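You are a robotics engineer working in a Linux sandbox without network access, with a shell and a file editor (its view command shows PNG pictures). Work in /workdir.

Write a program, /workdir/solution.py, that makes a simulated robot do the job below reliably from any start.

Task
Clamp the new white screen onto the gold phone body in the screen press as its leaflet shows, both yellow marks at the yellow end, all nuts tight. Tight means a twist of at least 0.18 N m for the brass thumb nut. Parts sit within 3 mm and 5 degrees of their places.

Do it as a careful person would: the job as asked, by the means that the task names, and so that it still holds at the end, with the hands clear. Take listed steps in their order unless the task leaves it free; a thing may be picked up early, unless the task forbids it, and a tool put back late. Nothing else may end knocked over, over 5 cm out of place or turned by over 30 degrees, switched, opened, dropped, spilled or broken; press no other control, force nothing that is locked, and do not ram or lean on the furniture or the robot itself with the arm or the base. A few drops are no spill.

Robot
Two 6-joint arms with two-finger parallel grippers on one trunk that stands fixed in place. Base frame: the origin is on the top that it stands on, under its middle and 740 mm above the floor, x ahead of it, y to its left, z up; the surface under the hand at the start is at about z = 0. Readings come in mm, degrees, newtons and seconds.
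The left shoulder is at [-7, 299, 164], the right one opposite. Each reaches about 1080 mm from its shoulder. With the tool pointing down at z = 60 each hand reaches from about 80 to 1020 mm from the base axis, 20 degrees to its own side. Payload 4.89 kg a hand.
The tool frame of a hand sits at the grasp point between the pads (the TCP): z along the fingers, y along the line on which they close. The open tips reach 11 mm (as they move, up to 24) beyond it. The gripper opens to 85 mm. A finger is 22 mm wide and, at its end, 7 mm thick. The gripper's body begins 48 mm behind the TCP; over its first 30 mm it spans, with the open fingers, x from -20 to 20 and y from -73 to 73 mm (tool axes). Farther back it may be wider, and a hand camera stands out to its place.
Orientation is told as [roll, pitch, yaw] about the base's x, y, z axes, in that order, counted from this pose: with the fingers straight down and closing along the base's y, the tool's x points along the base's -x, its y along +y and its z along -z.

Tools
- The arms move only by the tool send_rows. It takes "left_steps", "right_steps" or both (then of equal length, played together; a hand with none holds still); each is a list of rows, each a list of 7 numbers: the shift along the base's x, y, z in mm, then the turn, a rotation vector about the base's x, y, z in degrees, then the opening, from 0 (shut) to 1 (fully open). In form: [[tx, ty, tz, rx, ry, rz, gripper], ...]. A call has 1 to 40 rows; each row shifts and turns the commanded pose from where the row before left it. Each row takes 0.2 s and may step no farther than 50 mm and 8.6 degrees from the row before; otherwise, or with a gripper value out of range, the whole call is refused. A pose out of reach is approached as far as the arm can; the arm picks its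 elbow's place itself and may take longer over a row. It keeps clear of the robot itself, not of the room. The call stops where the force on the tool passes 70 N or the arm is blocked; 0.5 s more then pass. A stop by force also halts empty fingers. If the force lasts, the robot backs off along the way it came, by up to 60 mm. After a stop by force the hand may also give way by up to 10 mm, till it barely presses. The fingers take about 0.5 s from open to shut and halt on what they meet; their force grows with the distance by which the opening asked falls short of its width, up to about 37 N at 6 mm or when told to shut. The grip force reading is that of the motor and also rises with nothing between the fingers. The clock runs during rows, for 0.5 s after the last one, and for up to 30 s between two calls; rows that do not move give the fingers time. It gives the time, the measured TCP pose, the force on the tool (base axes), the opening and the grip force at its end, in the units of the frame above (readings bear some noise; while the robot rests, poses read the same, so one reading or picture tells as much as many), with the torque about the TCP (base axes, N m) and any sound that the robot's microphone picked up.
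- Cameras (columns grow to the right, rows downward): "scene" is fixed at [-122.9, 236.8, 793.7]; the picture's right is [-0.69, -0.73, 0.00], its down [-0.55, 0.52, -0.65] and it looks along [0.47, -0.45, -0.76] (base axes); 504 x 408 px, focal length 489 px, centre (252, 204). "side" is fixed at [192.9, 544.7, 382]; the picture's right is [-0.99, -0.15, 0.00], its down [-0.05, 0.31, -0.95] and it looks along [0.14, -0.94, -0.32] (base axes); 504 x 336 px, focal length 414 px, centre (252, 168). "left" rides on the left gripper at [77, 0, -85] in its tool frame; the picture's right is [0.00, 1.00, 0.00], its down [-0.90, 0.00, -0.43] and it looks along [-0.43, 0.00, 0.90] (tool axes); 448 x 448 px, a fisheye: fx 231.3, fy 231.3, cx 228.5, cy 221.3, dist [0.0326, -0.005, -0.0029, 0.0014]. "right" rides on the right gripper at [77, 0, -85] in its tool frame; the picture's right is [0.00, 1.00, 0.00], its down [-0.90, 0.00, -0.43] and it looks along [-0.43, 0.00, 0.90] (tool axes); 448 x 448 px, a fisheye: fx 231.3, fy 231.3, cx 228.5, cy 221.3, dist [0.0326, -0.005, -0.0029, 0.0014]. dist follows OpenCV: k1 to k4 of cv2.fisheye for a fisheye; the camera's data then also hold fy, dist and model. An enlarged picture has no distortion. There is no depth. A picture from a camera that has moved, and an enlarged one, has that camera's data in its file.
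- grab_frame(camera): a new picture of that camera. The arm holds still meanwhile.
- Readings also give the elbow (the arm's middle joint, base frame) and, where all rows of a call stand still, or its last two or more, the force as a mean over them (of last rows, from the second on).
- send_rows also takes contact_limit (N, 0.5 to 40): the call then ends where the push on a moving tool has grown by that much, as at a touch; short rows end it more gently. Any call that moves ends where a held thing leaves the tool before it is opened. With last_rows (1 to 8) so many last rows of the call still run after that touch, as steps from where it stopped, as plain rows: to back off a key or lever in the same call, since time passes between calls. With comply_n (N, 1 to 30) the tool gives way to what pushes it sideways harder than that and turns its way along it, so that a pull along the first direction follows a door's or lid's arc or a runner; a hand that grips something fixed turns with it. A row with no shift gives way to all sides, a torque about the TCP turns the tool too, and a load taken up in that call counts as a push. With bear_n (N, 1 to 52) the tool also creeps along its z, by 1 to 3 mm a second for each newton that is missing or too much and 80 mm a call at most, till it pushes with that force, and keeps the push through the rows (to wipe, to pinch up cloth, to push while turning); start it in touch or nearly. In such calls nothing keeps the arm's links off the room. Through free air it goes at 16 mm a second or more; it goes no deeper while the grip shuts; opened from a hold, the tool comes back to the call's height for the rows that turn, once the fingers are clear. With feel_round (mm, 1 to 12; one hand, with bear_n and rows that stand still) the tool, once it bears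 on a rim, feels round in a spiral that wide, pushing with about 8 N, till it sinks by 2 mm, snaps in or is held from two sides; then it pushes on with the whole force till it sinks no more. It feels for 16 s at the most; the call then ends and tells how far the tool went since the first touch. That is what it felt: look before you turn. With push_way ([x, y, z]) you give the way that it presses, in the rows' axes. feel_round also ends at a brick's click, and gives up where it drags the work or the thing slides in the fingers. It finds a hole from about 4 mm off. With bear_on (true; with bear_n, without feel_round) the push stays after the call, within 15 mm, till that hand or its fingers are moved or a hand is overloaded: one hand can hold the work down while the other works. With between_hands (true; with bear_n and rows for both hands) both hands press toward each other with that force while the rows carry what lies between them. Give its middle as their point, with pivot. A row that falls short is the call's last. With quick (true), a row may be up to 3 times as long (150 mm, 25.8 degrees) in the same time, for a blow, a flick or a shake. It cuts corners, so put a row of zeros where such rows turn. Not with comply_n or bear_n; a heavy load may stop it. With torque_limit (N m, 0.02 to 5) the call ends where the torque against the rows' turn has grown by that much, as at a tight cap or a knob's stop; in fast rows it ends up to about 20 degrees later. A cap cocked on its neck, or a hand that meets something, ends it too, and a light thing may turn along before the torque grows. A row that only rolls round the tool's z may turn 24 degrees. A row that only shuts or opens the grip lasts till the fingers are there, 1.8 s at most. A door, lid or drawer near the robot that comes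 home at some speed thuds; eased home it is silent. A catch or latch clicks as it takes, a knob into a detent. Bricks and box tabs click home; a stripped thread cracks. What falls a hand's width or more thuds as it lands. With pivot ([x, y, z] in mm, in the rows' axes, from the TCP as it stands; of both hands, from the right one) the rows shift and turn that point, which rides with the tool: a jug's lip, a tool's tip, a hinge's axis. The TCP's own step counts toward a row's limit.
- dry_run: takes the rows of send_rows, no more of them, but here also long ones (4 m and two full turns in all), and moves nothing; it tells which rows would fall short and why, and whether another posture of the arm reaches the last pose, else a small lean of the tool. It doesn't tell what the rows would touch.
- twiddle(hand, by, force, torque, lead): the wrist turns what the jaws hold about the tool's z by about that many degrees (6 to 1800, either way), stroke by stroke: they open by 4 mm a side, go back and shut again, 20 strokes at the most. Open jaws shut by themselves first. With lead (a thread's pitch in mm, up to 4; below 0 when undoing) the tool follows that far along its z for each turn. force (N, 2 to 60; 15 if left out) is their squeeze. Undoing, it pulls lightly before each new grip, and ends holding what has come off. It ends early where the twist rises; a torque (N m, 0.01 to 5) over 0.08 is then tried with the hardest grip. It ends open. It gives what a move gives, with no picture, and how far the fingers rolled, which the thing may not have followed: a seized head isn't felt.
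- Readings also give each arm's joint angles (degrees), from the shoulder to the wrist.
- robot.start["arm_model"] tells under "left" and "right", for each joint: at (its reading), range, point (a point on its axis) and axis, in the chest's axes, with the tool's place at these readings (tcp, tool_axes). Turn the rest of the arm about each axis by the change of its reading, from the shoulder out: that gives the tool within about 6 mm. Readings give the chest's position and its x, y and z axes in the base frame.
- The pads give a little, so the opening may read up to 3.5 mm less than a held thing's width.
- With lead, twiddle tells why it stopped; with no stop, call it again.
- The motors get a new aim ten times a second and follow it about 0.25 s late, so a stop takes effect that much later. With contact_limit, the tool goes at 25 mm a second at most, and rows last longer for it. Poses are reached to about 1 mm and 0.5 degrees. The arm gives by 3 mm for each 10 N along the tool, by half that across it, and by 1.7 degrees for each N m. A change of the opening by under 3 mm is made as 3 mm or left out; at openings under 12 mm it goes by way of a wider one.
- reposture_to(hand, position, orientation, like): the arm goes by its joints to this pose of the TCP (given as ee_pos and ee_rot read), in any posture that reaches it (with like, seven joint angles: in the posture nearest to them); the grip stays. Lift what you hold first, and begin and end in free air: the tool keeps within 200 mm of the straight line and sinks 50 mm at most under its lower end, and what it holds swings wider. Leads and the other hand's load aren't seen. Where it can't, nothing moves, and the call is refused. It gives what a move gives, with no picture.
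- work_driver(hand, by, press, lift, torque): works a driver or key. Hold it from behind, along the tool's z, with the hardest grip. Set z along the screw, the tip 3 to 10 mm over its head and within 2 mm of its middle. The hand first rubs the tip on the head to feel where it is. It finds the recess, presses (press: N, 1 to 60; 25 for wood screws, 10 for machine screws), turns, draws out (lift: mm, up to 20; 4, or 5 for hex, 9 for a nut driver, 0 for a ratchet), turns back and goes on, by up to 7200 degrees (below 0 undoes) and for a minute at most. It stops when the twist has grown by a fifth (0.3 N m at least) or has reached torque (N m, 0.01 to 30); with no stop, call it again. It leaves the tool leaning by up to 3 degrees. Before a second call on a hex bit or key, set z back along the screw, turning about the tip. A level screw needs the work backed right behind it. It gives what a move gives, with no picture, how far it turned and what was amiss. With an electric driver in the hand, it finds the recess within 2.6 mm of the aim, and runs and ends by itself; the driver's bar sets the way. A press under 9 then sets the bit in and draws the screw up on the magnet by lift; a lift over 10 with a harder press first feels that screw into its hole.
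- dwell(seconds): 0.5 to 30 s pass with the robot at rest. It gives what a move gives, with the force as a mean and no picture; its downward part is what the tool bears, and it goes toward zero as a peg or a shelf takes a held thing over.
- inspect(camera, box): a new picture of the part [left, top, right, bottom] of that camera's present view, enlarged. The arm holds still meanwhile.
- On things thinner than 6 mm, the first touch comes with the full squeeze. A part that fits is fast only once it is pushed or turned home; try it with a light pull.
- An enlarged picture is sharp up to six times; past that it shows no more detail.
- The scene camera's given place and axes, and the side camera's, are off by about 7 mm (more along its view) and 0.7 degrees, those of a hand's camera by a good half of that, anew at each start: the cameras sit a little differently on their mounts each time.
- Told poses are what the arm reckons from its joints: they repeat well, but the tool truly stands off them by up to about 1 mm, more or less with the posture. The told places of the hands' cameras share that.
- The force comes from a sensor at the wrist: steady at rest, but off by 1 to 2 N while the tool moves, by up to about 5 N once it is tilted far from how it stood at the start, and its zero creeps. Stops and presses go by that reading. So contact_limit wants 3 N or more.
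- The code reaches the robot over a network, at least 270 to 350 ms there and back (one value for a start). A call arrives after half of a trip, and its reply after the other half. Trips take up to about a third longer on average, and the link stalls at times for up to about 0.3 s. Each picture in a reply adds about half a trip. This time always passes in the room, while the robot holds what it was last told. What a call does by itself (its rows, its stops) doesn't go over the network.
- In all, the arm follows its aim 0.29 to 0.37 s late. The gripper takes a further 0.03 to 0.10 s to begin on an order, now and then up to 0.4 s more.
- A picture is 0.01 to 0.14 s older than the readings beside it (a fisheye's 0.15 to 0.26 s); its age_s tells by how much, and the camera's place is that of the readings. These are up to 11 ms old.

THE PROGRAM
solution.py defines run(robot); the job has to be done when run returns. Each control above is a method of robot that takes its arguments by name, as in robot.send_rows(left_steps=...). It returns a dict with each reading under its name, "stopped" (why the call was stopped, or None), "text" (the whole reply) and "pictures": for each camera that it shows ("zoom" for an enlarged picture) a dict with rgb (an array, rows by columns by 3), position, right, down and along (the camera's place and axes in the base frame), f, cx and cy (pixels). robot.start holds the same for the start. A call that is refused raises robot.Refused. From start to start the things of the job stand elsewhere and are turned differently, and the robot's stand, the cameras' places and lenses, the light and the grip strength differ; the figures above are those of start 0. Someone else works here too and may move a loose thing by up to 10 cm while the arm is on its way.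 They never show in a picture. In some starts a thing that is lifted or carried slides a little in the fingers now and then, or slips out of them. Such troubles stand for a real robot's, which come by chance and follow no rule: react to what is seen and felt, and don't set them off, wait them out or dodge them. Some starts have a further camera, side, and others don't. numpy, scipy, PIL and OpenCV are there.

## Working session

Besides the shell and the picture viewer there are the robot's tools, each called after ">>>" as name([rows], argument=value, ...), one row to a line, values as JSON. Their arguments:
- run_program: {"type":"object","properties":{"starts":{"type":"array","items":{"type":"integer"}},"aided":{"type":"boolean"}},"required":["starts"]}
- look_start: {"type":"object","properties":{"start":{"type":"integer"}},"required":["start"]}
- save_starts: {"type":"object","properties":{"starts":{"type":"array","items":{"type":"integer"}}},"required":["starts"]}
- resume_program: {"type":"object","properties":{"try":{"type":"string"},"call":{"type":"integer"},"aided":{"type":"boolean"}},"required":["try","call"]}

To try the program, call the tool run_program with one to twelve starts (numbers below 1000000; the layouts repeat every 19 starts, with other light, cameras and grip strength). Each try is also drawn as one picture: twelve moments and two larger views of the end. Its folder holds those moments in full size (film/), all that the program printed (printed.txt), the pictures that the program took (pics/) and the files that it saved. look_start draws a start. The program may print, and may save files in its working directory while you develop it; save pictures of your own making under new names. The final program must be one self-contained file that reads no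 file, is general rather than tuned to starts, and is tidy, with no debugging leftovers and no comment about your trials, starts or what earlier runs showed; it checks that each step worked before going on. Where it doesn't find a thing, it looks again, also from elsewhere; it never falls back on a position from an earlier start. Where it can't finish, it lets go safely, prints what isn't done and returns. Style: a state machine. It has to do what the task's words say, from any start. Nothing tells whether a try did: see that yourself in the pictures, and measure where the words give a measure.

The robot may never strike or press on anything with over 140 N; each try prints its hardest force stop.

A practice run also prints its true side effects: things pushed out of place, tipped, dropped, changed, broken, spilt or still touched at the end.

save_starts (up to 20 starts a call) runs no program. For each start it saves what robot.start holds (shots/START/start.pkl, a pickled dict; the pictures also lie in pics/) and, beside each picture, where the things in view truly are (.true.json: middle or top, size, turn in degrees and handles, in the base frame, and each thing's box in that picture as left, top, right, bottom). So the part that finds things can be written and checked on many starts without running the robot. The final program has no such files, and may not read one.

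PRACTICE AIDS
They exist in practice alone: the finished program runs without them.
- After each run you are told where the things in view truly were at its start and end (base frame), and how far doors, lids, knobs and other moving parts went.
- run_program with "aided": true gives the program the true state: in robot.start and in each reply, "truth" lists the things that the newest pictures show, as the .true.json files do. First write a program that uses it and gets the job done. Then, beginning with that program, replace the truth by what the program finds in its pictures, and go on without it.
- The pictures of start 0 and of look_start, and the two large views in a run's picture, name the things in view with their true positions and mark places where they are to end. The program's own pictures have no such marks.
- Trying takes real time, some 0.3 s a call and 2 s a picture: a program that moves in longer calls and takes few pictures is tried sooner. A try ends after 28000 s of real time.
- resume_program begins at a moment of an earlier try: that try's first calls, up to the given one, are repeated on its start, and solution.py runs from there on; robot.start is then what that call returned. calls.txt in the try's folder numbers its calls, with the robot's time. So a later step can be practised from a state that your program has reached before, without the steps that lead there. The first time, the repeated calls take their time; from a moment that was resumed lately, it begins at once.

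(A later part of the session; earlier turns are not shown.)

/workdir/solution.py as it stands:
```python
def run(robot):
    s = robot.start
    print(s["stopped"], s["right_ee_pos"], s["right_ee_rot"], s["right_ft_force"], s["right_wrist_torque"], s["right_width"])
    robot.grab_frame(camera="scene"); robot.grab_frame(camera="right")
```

View /workdir/runs/064_start215/film.png

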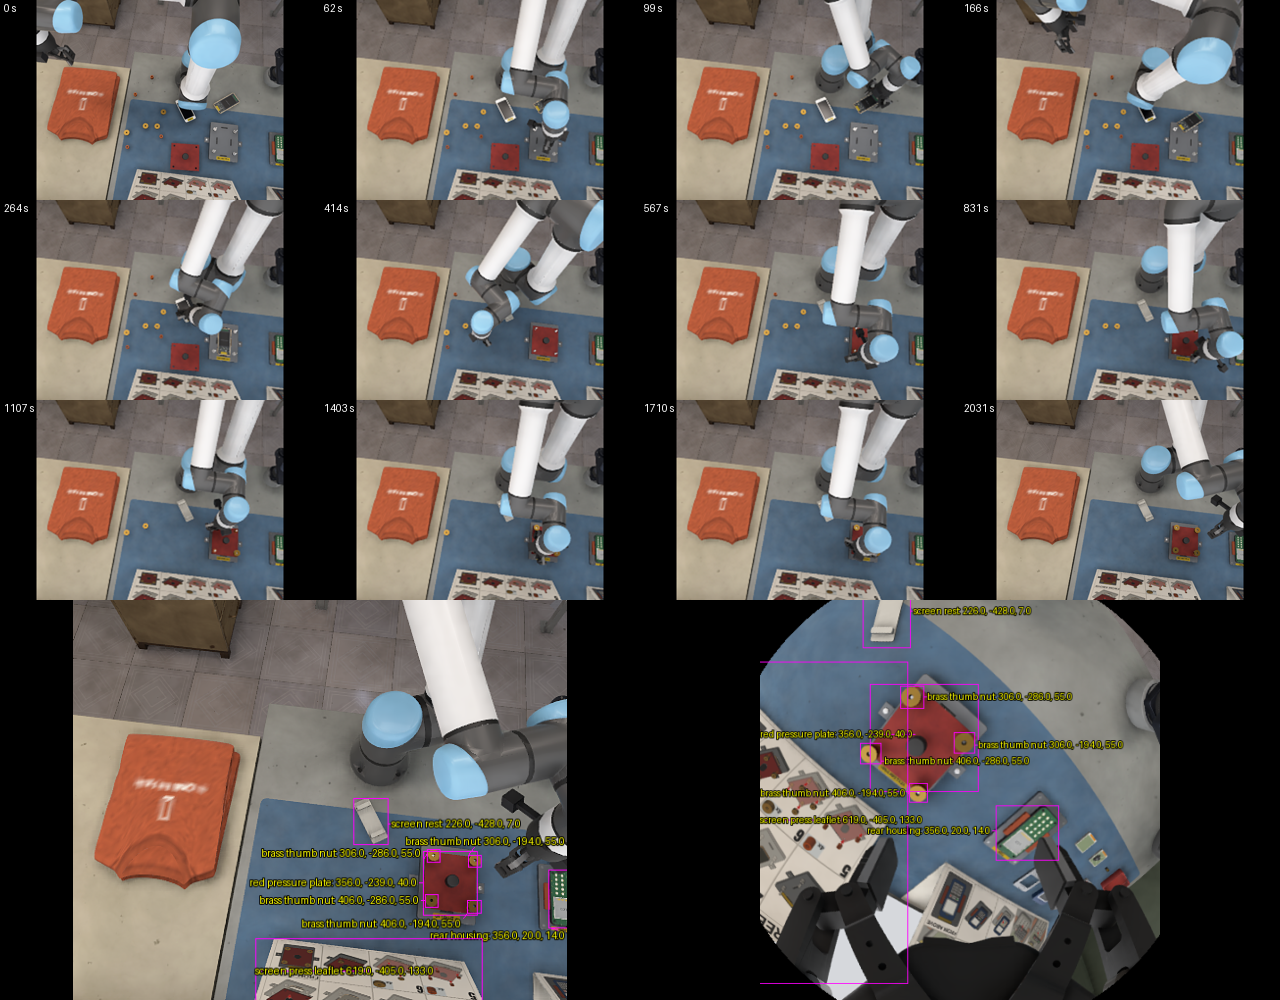

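```bash
cd /workdir; cp /tmp/final_062.py solution.py; python3 - <<'EOF'
import cv2,glob,numpy as np
fs=sorted(glob.glob('/workdir/runs/064_start215/film/*.png'))
a=cv2.imread(fs[0],0).astype(np.float32); b=cv2.imread(fs[11],0).astype(np.float32); print(a.shape)
h,w=a.shape; s=(slice(int(.87*h),h),slice(int(.4*w),int(.8*w)))
print('leaflet shift px',cv2.phaseCorrelate(a[s],b[s]))
EOF
grep -v "send_rows\|dry_run" runs/064_start218/calls.txt | awk '{printf "%s:%s:%s ", $1,int($2), substr($4,1,2)}' | cut -c700-2200
```

```text
(400, 640)
leaflet shift px ((-0.0015934931944627806, -0.009467719558656995), 0.9897487774767257)
36:in 366:741:in 368:746:gr 370:752:gr 372:759:gr 374:766:gr 376:773:in 378:776:in 397:819:in 399:821:in 420:875:in 422:879:in 424:885:in 426:889:gr 428:896:gr 430:903:gr 432:910:gr 434:917:in 436:919:in 440:930:in 454:960:in 456:963:in 460:971:in 478:1004:in 490:1041:tw 491:1041:in 492:1112:tw 493:1112:in 494:1169:tw 495:1169:in 499:1179:in 501:1182:in 505:1190:in 514:1209:in 527:1255:tw 528:1255:in 529:1319:tw 530:1320:in 531:1385:tw 532:1386:in 536:1395:in 538:1398:in 542:1406:in 560:1437:in 566:1474:tw 567:1474:in 568:1539:tw 569:1539:in 570:1605:tw 571:1605:in 575:1613:in 577:1616:in 597:1663:in 599:1666:in 603:1674:in 621:1706:in 628:1745:tw 629:1745:in 630:1808:tw 631:1809:in 632:1873:tw 633:1873:in 640:1898:tw 654:1931:tw 668:1964:tw 675:1990:tw 690:2028:tw 706:2064:tw 722:2101:tw 734:2133:tw 746:2162:tw 752:2185:tw 758:2208:tw 771:2241:tw 774:2245:in 776:2248:in 778:2251:in 780:2256:in 
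```

View /workdir/runs/064_start218/film.png

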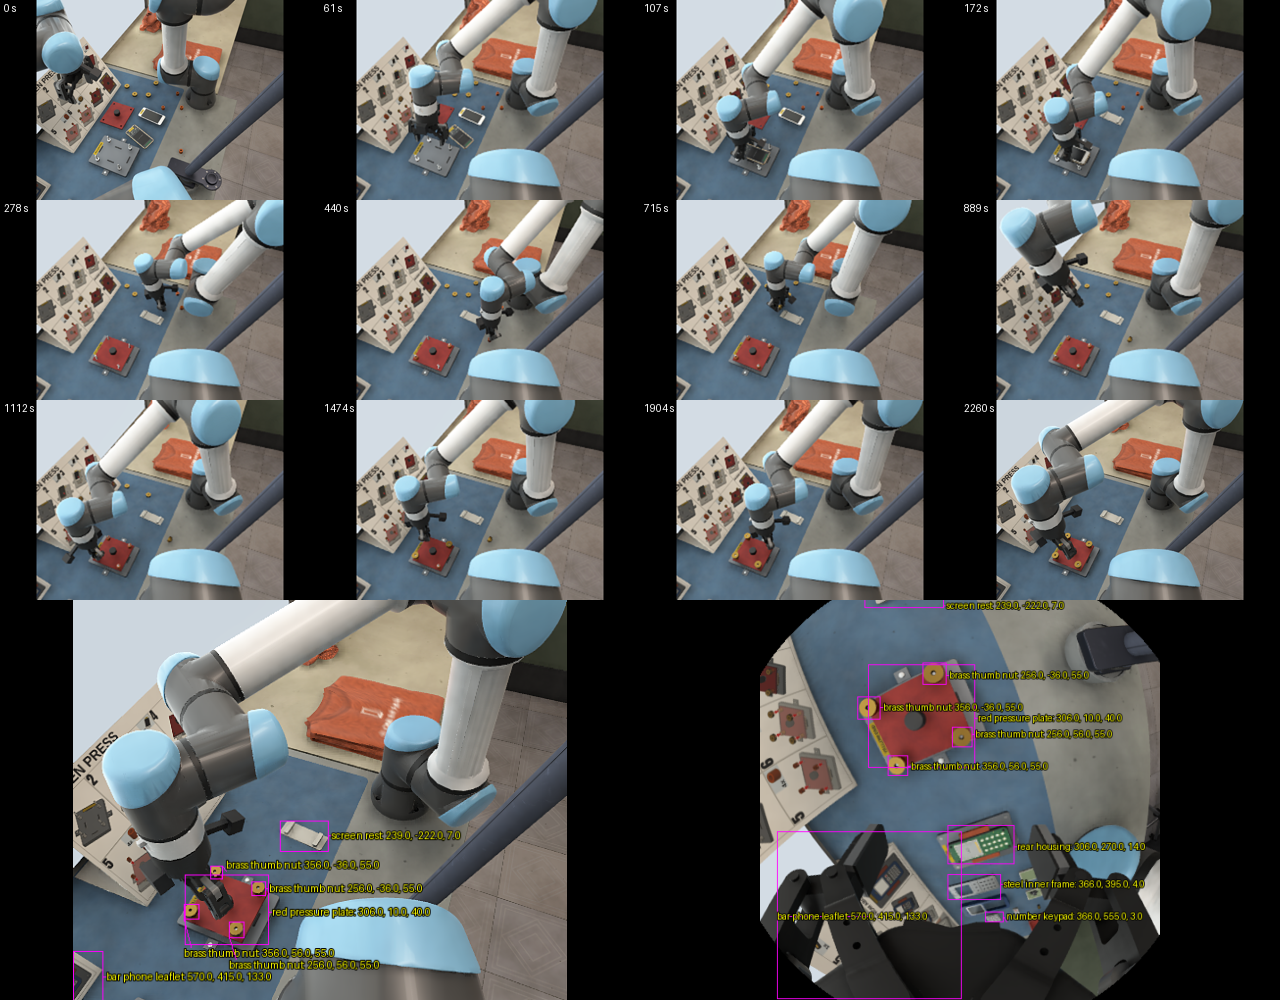

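```bash
cd /workdir; md5sum solution.py /tmp/final_062.py; grep -n "open(\|truth\|pickle\|import " solution.py
```

```text
a5d371ace773a4d6f79800647a1329fc  solution.py
a5d371ace773a4d6f79800647a1329fc  /tmp/final_062.py
7:import itertools
8:from dataclasses import dataclass, replace
10:import cv2
11:import numpy as np
12:from scipy.optimize import least_squares
13:from scipy.spatial.transform import Rotation
```

>>> run_program(starts=[222,223,224,225,226,227,228])

```text
start 222: the program ran to its end; ended at 1873 s after 576 calls; force stops 0; side effects: none; picture: runs/067_start222/film.png
truly, at the start (base frame, mm): gold phone body middle [176.0, -95.0, 4.0], turned -115.0 degrees; new white screen middle [296.0, -270.0, 15.0], turned -90.0 degrees; red pressure plate middle [441.0, -171.0, 17.0], turned -175.0 degrees; orange buffer middle [240.0, -199.0, 8.0], turned 47.0 degrees; orange buffer middle [205.0, -355.0, 8.0], turned 101.0 degrees; orange buffer middle [404.0, -455.0, 8.0], turned -28.0 degrees; orange buffer middle [373.0, -331.0, 8.0], turned -69.0 degrees; brass thumb nut middle [323.0, -376.0, 7.0], turned -72.0 degrees; brass thumb nut middle [345.0, -452.0, 7.0], turned -20.0 degrees; brass thumb nut middle [428.0, -275.0, 7.0], turned 107.0 degrees; brass thumb nut middle [384.0, -400.0, 7.0], turned 18.0 degrees; screen press leaflet middle [619.0, -195.0, 133.0], turned -90.0 degrees; folded orange t-shirt middle [270.0, -712.0, 29.0], turned -89.0 degrees; folded orange t-shirt middle [277.0, -709.0, 9.0], turned -91.0 degrees; screen rest middle [296.0, -270.0, 7.0], turned -90.0 degrees; rear housing middle [356.0, 220.0, 14.0], turned -90.0 degrees
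truly, at the end (base frame, mm): gold phone body middle [357.0, -40.0, 18.0], turned -90.0 degrees; new white screen middle [356.0, -40.0, 22.0], turned -90.0 degrees; red pressure plate middle [356.0, -40.0, 40.0], turned -90.0 degrees; orange buffer middle [407.0, 7.0, 40.0], turned 53.0 degrees; orange buffer middle [306.0, 6.0, 40.0], turned 159.0 degrees; orange buffer middle [306.0, -86.0, 40.0], turned 37.0 degrees; orange buffer middle [407.0, -86.0, 40.0], turned -30.0 degrees; brass thumb nut middle [406.0, -86.0, 55.0], turned -59.0 degrees; brass thumb nut middle [406.0, 6.0, 55.0], turned 17.0 degrees; brass thumb nut middle [306.0, 6.0, 55.0], turned 119.0 degrees; brass thumb nut middle [306.0, -86.0, 55.0], turned 32.0 degrees; rear housing middle [356.0, 220.0, 14.0], turned -90.0 degrees; bar phone leaflet middle [620.0, 365.0, 133.0], turned -90.0 degrees; number keypad middle [416.0, 505.0, 3.0], turned -90.0 degrees; steel inner frame middle [416.0, 345.0, 4.0], turned -90.0 degrees; call key strip middle [346.0, 505.0, 3.0], turned -90.0 degrees
lay body: the gold phone body is no longer where it was
The screen is clamped.

start 223: the program ran to its end; ended at 1737 s after 559 calls; force stops 0; side effects: none; picture: runs/067_start223/film.png
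truly, at the start (base frame, mm): gold phone body middle [200.0, -13.0, 4.0], turned -120.0 degrees; new white screen middle [303.0, -222.0, 15.0], turned -89.0 degrees; red pressure plate middle [104.0, -185.0, 17.0], turned 9.0 degrees; orange buffer middle [284.0, -126.0, 8.0], turned -12.0 degrees; orange buffer middle [561.0, -372.0, 8.0], turned -146.0 degrees; orange buffer middle [340.0, -104.0, 8.0], turned -50.0 degrees; orange buffer middle [226.0, -288.0, 8.0], turned -62.0 degrees; brass thumb nut middle [398.0, -237.0, 7.0], turned 85.0 degrees; brass thumb nut middle [351.0, -367.0, 7.0], turned -98.0 degrees; brass thumb nut middle [373.0, -303.0, 7.0], turned 92.0 degrees; brass thumb nut middle [444.0, -328.0, 7.0], turned 59.0 degrees; screen press leaflet middle [569.0, -69.0, 133.0], turned -81.0 degrees; folded orange t-shirt middle [270.0, -662.0, 29.0], turned -89.0 degrees; folded orange t-shirt middle [277.0, -659.0, 9.0], turned -91.0 degrees; screen rest middle [303.0, -222.0, 7.0], turned -89.0 degrees
truly, at the end (base frame, mm): gold phone body middle [357.0, 10.0, 18.0], turned -90.0 degrees; new white screen middle [357.0, 10.0, 22.0], turned -90.0 degrees; red pressure plate middle [356.0, 10.0, 40.0], turned 90.0 degrees; orange buffer middle [407.0, 56.0, 40.0], turned 5.0 degrees; orange buffer middle [306.0, 56.0, 40.0], turned -66.0 degrees; orange buffer middle [306.0, -36.0, 40.0], turned -48.0 degrees; orange buffer middle [406.0, -36.0, 40.0], turned -39.0 degrees; brass thumb nut middle [406.0, 56.0, 55.0], turned 81.0 degrees; brass thumb nut middle [306.0, 56.0, 55.0], turned -75.0 degrees; brass thumb nut middle [306.0, -36.0, 55.0], turned 112.0 degrees; brass thumb nut middle [406.0, -36.0, 55.0], turned 64.0 degrees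; rear housing middle [356.0, 270.0, 14.0], turned -90.0 degrees; screen press leaflet middle [569.0, -69.0, 133.0], turned -81.0 degrees; bar phone leaflet middle [620.0, 415.0, 133.0], turned -90.0 degrees; steel inner frame middle [416.0, 395.0, 4.0], turned -90.0 degrees; screen rest middle [303.0, -222.0, 7.0], turned -89.0 degrees
The screen is clamped.

start 224: the program ran to its end; ended at 1735 s after 523 calls; force stops 0; side effects: none; picture: runs/067_start224/film.png
truly, at the start (base frame, mm): gold phone body middle [275.0, -146.0, 4.0], turned -88.0 degrees; new white screen middle [292.0, -241.0, 15.0], turned -68.0 degrees; red pressure plate middle [447.0, -182.0, 17.0], turned -1.0 degrees; orange buffer middle [181.0, -263.0, 8.0], turned 65.0 degrees; orange buffer middle [488.0, -304.0, 8.0], turned 113.0 degrees; orange buffer middle [118.0, -304.0, 8.0], turned 168.0 degrees; orange buffer middle [189.0, -443.0, 8.0], turned -75.0 degrees; brass thumb nut middle [303.0, -320.0, 7.0], turned 98.0 degrees; brass thumb nut middle [336.0, -448.0, 7.0], turned 10.0 degrees; brass thumb nut middle [413.0, -344.0, 7.0], turned 63.0 degrees; brass thumb nut middle [458.0, -458.0, 7.0], turned 115.0 degrees; folded orange t-shirt middle [270.0, -712.0, 29.0], turned -89.0 degrees; screen press leaflet middle [619.0, -195.0, 133.0], turned -90.0 degrees; folded orange t-shirt middle [277.0, -709.0, 9.0], turned -91.0 degrees; screen rest middle [292.0, -241.0, 7.0], turned -68.0 degrees; rear housing middle [356.0, 220.0, 14.0], turned -90.0 degrees
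truly, at the end (base frame, mm): gold phone body middle [356.0, -40.0, 18.0], turned -90.0 degrees; new white screen middle [356.0, -40.0, 22.0], turned -90.0 degrees; red pressure plate middle [355.0, -40.0, 40.0], turned 90.0 degrees; orange buffer middle [307.0, -86.0, 40.0], turned 53.0 degrees; orange buffer middle [406.0, 6.0, 40.0], turned -152.0 degrees; orange buffer middle [406.0, -87.0, 40.0], turned 142.0 degrees; orange buffer middle [306.0, 7.0, 40.0], turned -16.0 degrees; brass thumb nut middle [306.0, 6.0, 55.0], turned 110.0 degrees; brass thumb nut middle [306.0, -86.0, 55.0], turned 34.0 degrees; brass thumb nut middle [406.0, 6.0, 55.0], turned 68.0 degrees; brass thumb nut middle [406.0, -86.0, 55.0], turned 134.0 degrees; rear housing middle [356.0, 220.0, 14.0], turned -90.0 degrees; screen rest middle [292.0, -241.0, 7.0], turned -68.0 degrees; bar phone leaflet middle [620.0, 365.0, 133.0], turned -90.0 degrees; steel inner frame middle [416.0, 345.0, 4.0], turned -90.0 degrees; number keypad middle [416.0, 505.0, 3.0], turned -90.0 degrees
The screen is clamped.

start 225: the program ran to its end; ended at 1724 s after 577 calls; force stops 0; side effects: none; picture: runs/067_start225/film.png
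truly, at the start (base frame, mm): gold phone body middle [245.0, -163.0, 4.0], turned -128.0 degrees; new white screen middle [212.0, -288.0, 15.0], turned -82.0 degrees; red pressure plate middle [442.0, -218.0, 17.0], turned 6.0 degrees; orange buffer middle [338.0, -199.0, 8.0], turned 30.0 degrees; orange buffer middle [454.0, -319.0, 8.0], turned 132.0 degrees; orange buffer middle [89.0, -265.0, 8.0], turned -16.0 degrees; orange buffer middle [185.0, -407.0, 8.0], turned 99.0 degrees; brass thumb nut middle [364.0, -362.0, 7.0], turned 77.0 degrees; brass thumb nut middle [316.0, -368.0, 7.0], turned 86.0 degrees; brass thumb nut middle [333.0, -413.0, 7.0], turned -157.0 degrees; brass thumb nut middle [400.0, -440.0, 7.0], turned -101.0 degrees; screen press leaflet middle [619.0, -195.0, 133.0], turned -90.0 degrees; folded orange t-shirt middle [270.0, -712.0, 29.0], turned -89.0 degrees; folded orange t-shirt middle [277.0, -709.0, 9.0], turned -91.0 degrees; screen rest middle [212.0, -288.0, 7.0], turned -82.0 degrees; rear housing middle [356.0, 220.0, 14.0], turned -90.0 degrees
truly, at the end (base frame, mm): gold phone body middle [356.0, -40.0, 18.0], turned -90.0 degrees; new white screen middle [356.0, -40.0, 22.0], turned -90.0 degrees; red pressure plate middle [356.0, -40.0, 40.0], turned 90.0 degrees; orange buffer middle [406.0, 6.0, 40.0], turned 54.0 degrees; orange buffer middle [307.0, -86.0, 40.0], turned 167.0 degrees; orange buffer middle [406.0, -87.0, 40.0], turned -39.0 degrees; orange buffer middle [306.0, 6.0, 40.0], turned 146.0 degrees; brass thumb nut middle [406.0, 6.0, 55.0], turned 90.0 degrees; brass thumb nut middle [406.0, -86.0, 55.0], turned 116.0 degrees; brass thumb nut middle [306.0, 6.0, 55.0], turned -120.0 degrees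; brass thumb nut middle [306.0, -86.0, 55.0], turned -78.0 degrees; rear housing middle [356.0, 220.0, 14.0], turned -90.0 degrees; bar phone leaflet middle [620.0, 365.0, 133.0], turned -90.0 degrees; number keypad middle [416.0, 505.0, 3.0], turned -90.0 degrees; steel inner frame middle [416.0, 345.0, 4.0], turned -90.0 degrees; call key strip middle [346.0, 505.0, 3.0], turned -90.0 degrees
The screen is clamped.

start 226: the program ran to its end; ended at 2208 s after 711 calls; force stops 0; side effects: none; picture: runs/067_start226/film.png
truly, at the start (base frame, mm): gold phone body middle [303.0, -164.0, 4.0], turned -100.0 degrees; new white screen middle [311.0, -273.0, 15.0], turned -101.0 degrees; red pressure plate middle [451.0, -220.0, 17.0], turned 0.0 degrees; orange buffer middle [193.0, -82.0, 8.0], turned 50.0 degrees; orange buffer middle [99.0, -297.0, 8.0], turned -47.0 degrees; orange buffer middle [456.0, -448.0, 8.0], turned 25.0 degrees; orange buffer middle [104.0, -162.0, 8.0], turned 179.0 degrees; brass thumb nut middle [252.0, -357.0, 7.0], turned 179.0 degrees; brass thumb nut middle [226.0, -431.0, 7.0], turned -11.0 degrees; brass thumb nut middle [444.0, -341.0, 7.0], turned -160.0 degrees; brass thumb nut middle [300.0, -456.0, 7.0], turned -166.0 degrees; folded orange t-shirt middle [270.0, -712.0, 29.0], turned -89.0 degrees; folded orange t-shirt middle [277.0, -709.0, 9.0], turned -91.0 degrees; screen press leaflet middle [619.0, -195.0, 133.0], turned -90.0 degrees; rear housing middle [356.0, 220.0, 14.0], turned -90.0 degrees
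truly, at the end (base frame, mm): gold phone body middle [356.0, -40.0, 18.0], turned -90.0 degrees; new white screen middle [356.0, -40.0, 22.0], turned -90.0 degrees; red pressure plate middle [356.0, -40.0, 40.0], turned 90.0 degrees; orange buffer middle [307.0, -86.0, 40.0], turned 27.0 degrees; orange buffer middle [406.0, -86.0, 40.0], turned -82.0 degrees; orange buffer middle [406.0, 6.0, 40.0], turned 76.0 degrees; orange buffer middle [307.0, 6.0, 40.0], turned 171.0 degrees; brass thumb nut middle [406.0, -86.0, 55.0], turned -175.0 degrees; brass thumb nut middle [306.0, -86.0, 55.0], turned 1.0 degrees; brass thumb nut middle [306.0, 6.0, 55.0], turned -135.0 degrees; brass thumb nut middle [406.0, 6.0, 55.0], turned -140.0 degrees; rear housing middle [356.0, 220.0, 14.0], turned -90.0 degrees; bar phone leaflet middle [620.0, 365.0, 133.0], turned -90.0 degrees; steel inner frame middle [416.0, 345.0, 4.0], turned -90.0 degrees; number keypad middle [416.0, 505.0, 3.0], turned -90.0 degrees; call key strip middle [346.0, 505.0, 3.0], turned -90.0 degrees
lay body: the gold phone body is no longer where it was
lay screen: the right arm did not arrive (stopped in row 6 (right hand): the held thing left the tool; the commanded pose is now the measured one)
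The screen is clamped.

start 227: the program ran to its end; ended at 1889 s after 592 calls; force stops 0; side effects: none; picture: runs/067_start227/film.png
truly, at the start (base frame, mm): gold phone body middle [217.0, -165.0, 4.0], turned 85.0 degrees; new white screen middle [268.0, -282.0, 15.0], turned -76.0 degrees; red pressure plate middle [434.0, -217.0, 17.0], turned 4.0 degrees; orange buffer middle [498.0, -496.0, 8.0], turned -65.0 degrees; orange buffer middle [153.0, -273.0, 8.0], turned 36.0 degrees; orange buffer middle [137.0, -341.0, 8.0], turned -43.0 degrees; orange buffer middle [416.0, -367.0, 8.0], turned -18.0 degrees; brass thumb nut middle [408.0, -417.0, 7.0], turned -86.0 degrees; brass thumb nut middle [368.0, -346.0, 7.0], turned 180.0 degrees; brass thumb nut middle [344.0, -420.0, 7.0], turned 94.0 degrees; brass thumb nut middle [272.0, -419.0, 7.0], turned 169.0 degrees; folded orange t-shirt middle [270.0, -712.0, 29.0], turned -89.0 degrees; screen press leaflet middle [619.0, -195.0, 133.0], turned -90.0 degrees; folded orange t-shirt middle [277.0, -709.0, 9.0], turned -91.0 degrees; rear housing middle [356.0, 220.0, 14.0], turned -90.0 degrees; screen rest middle [268.0, -282.0, 7.0], turned -76.0 degrees
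truly, at the end (base frame, mm): gold phone body middle [356.0, -40.0, 18.0], turned -90.0 degrees; new white screen middle [356.0, -40.0, 22.0], turned -90.0 degrees; red pressure plate middle [356.0, -40.0, 40.0], turned 90.0 degrees; orange buffer middle [307.0, 6.0, 40.0], turned 1.0 degrees; orange buffer middle [306.0, -87.0, 40.0], turned 6.0 degrees; orange buffer middle [406.0, -86.0, 40.0], turned -45.0 degrees; orange buffer middle [406.0, 7.0, 40.0], turned 65.0 degrees; brass thumb nut middle [306.0, -86.0, 55.0], turned -73.0 degrees; brass thumb nut middle [306.0, 6.0, 55.0], turned -167.0 degrees; brass thumb nut middle [406.0, 6.0, 55.0], turned 122.0 degrees; brass thumb nut middle [406.0, -86.0, 55.0], turned -154.0 degrees; rear housing middle [356.0, 220.0, 14.0], turned -90.0 degrees; bar phone leaflet middle [620.0, 365.0, 133.0], turned -90.0 degrees; steel inner frame middle [416.0, 345.0, 4.0], turned -90.0 degrees; number keypad middle [416.0, 505.0, 3.0], turned -90.0 degrees; call key strip middle [346.0, 505.0, 3.0], turned -90.0 degrees
lay body: the gold phone body is no longer where it was
The screen is clamped.

start 228: the program ran to its end; ended at 2092 s after 636 calls; force stops 0; side effects: none; picture: runs/067_start228/film.png
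truly, at the start (base frame, mm): gold phone body middle [184.0, -25.0, 4.0], turned 69.0 degrees; new white screen middle [262.0, -216.0, 15.0], turned -102.0 degrees; red pressure plate middle [445.0, -241.0, 17.0], turned -3.0 degrees; orange buffer middle [113.0, -260.0, 8.0], turned 50.0 degrees; orange buffer middle [301.0, -443.0, 8.0], turned -139.0 degrees; orange buffer middle [499.0, -448.0, 8.0], turned -133.0 degrees; orange buffer middle [198.0, -284.0, 8.0], turned -59.0 degrees; brass thumb nut middle [275.0, -348.0, 7.0], turned 87.0 degrees; brass thumb nut middle [371.0, -421.0, 7.0], turned 67.0 degrees; brass thumb nut middle [348.0, -336.0, 7.0], turned 21.0 degrees; brass thumb nut middle [427.0, -385.0, 7.0], turned -118.0 degrees; screen press leaflet middle [619.0, -195.0, 133.0], turned -90.0 degrees; folded orange t-shirt middle [270.0, -712.0, 29.0], turned -89.0 degrees; folded orange t-shirt middle [277.0, -709.0, 9.0], turned -91.0 degrees; screen rest middle [262.0, -216.0, 7.0], turned -102.0 degrees; rear housing middle [356.0, 220.0, 14.0], turned -90.0 degrees
truly, at the end (base frame, mm): gold phone body middle [357.0, -40.0, 18.0], turned -90.0 degrees; new white screen middle [356.0, -40.0, 22.0], turned -90.0 degrees; red pressure plate middle [357.0, -40.0, 40.0], turned 90.0 degrees; orange buffer middle [306.0, 6.0, 40.0], turned 70.0 degrees; orange buffer middle [306.0, -86.0, 40.0], turned -64.0 degrees; orange buffer middle [407.0, 6.0, 40.0], turned -81.0 degrees; orange buffer middle [407.0, -85.0, 40.0], turned -53.0 degrees; brass thumb nut middle [306.0, 6.0, 55.0], turned 116.0 degrees; brass thumb nut middle [406.0, 6.0, 55.0], turned 81.0 degrees; brass thumb nut middle [306.0, -86.0, 55.0], turned 31.0 degrees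; brass thumb nut middle [406.0, -86.0, 55.0], turned -56.0 degrees; rear housing middle [356.0, 220.0, 14.0], turned -90.0 degrees; screen rest middle [262.0, -216.0, 7.0], turned -102.0 degrees; bar phone leaflet middle [620.0, 365.0, 133.0], turned -90.0 degrees; steel inner frame middle [416.0, 345.0, 4.0], turned -90.0 degrees; number keypad middle [416.0, 505.0, 3.0], turned -90.0 degrees
put buffer: the orange buffer is no longer where it was
put nut: the right arm did not arrive (stopped in row 6 (right hand): the held thing left the tool; the commanded pose is now the measured one)
put nut: the right arm did not arrive (stopped in row 4 (right hand): the held thing left the tool; the commanded pose is now the measured one)
The screen is clamped.
```

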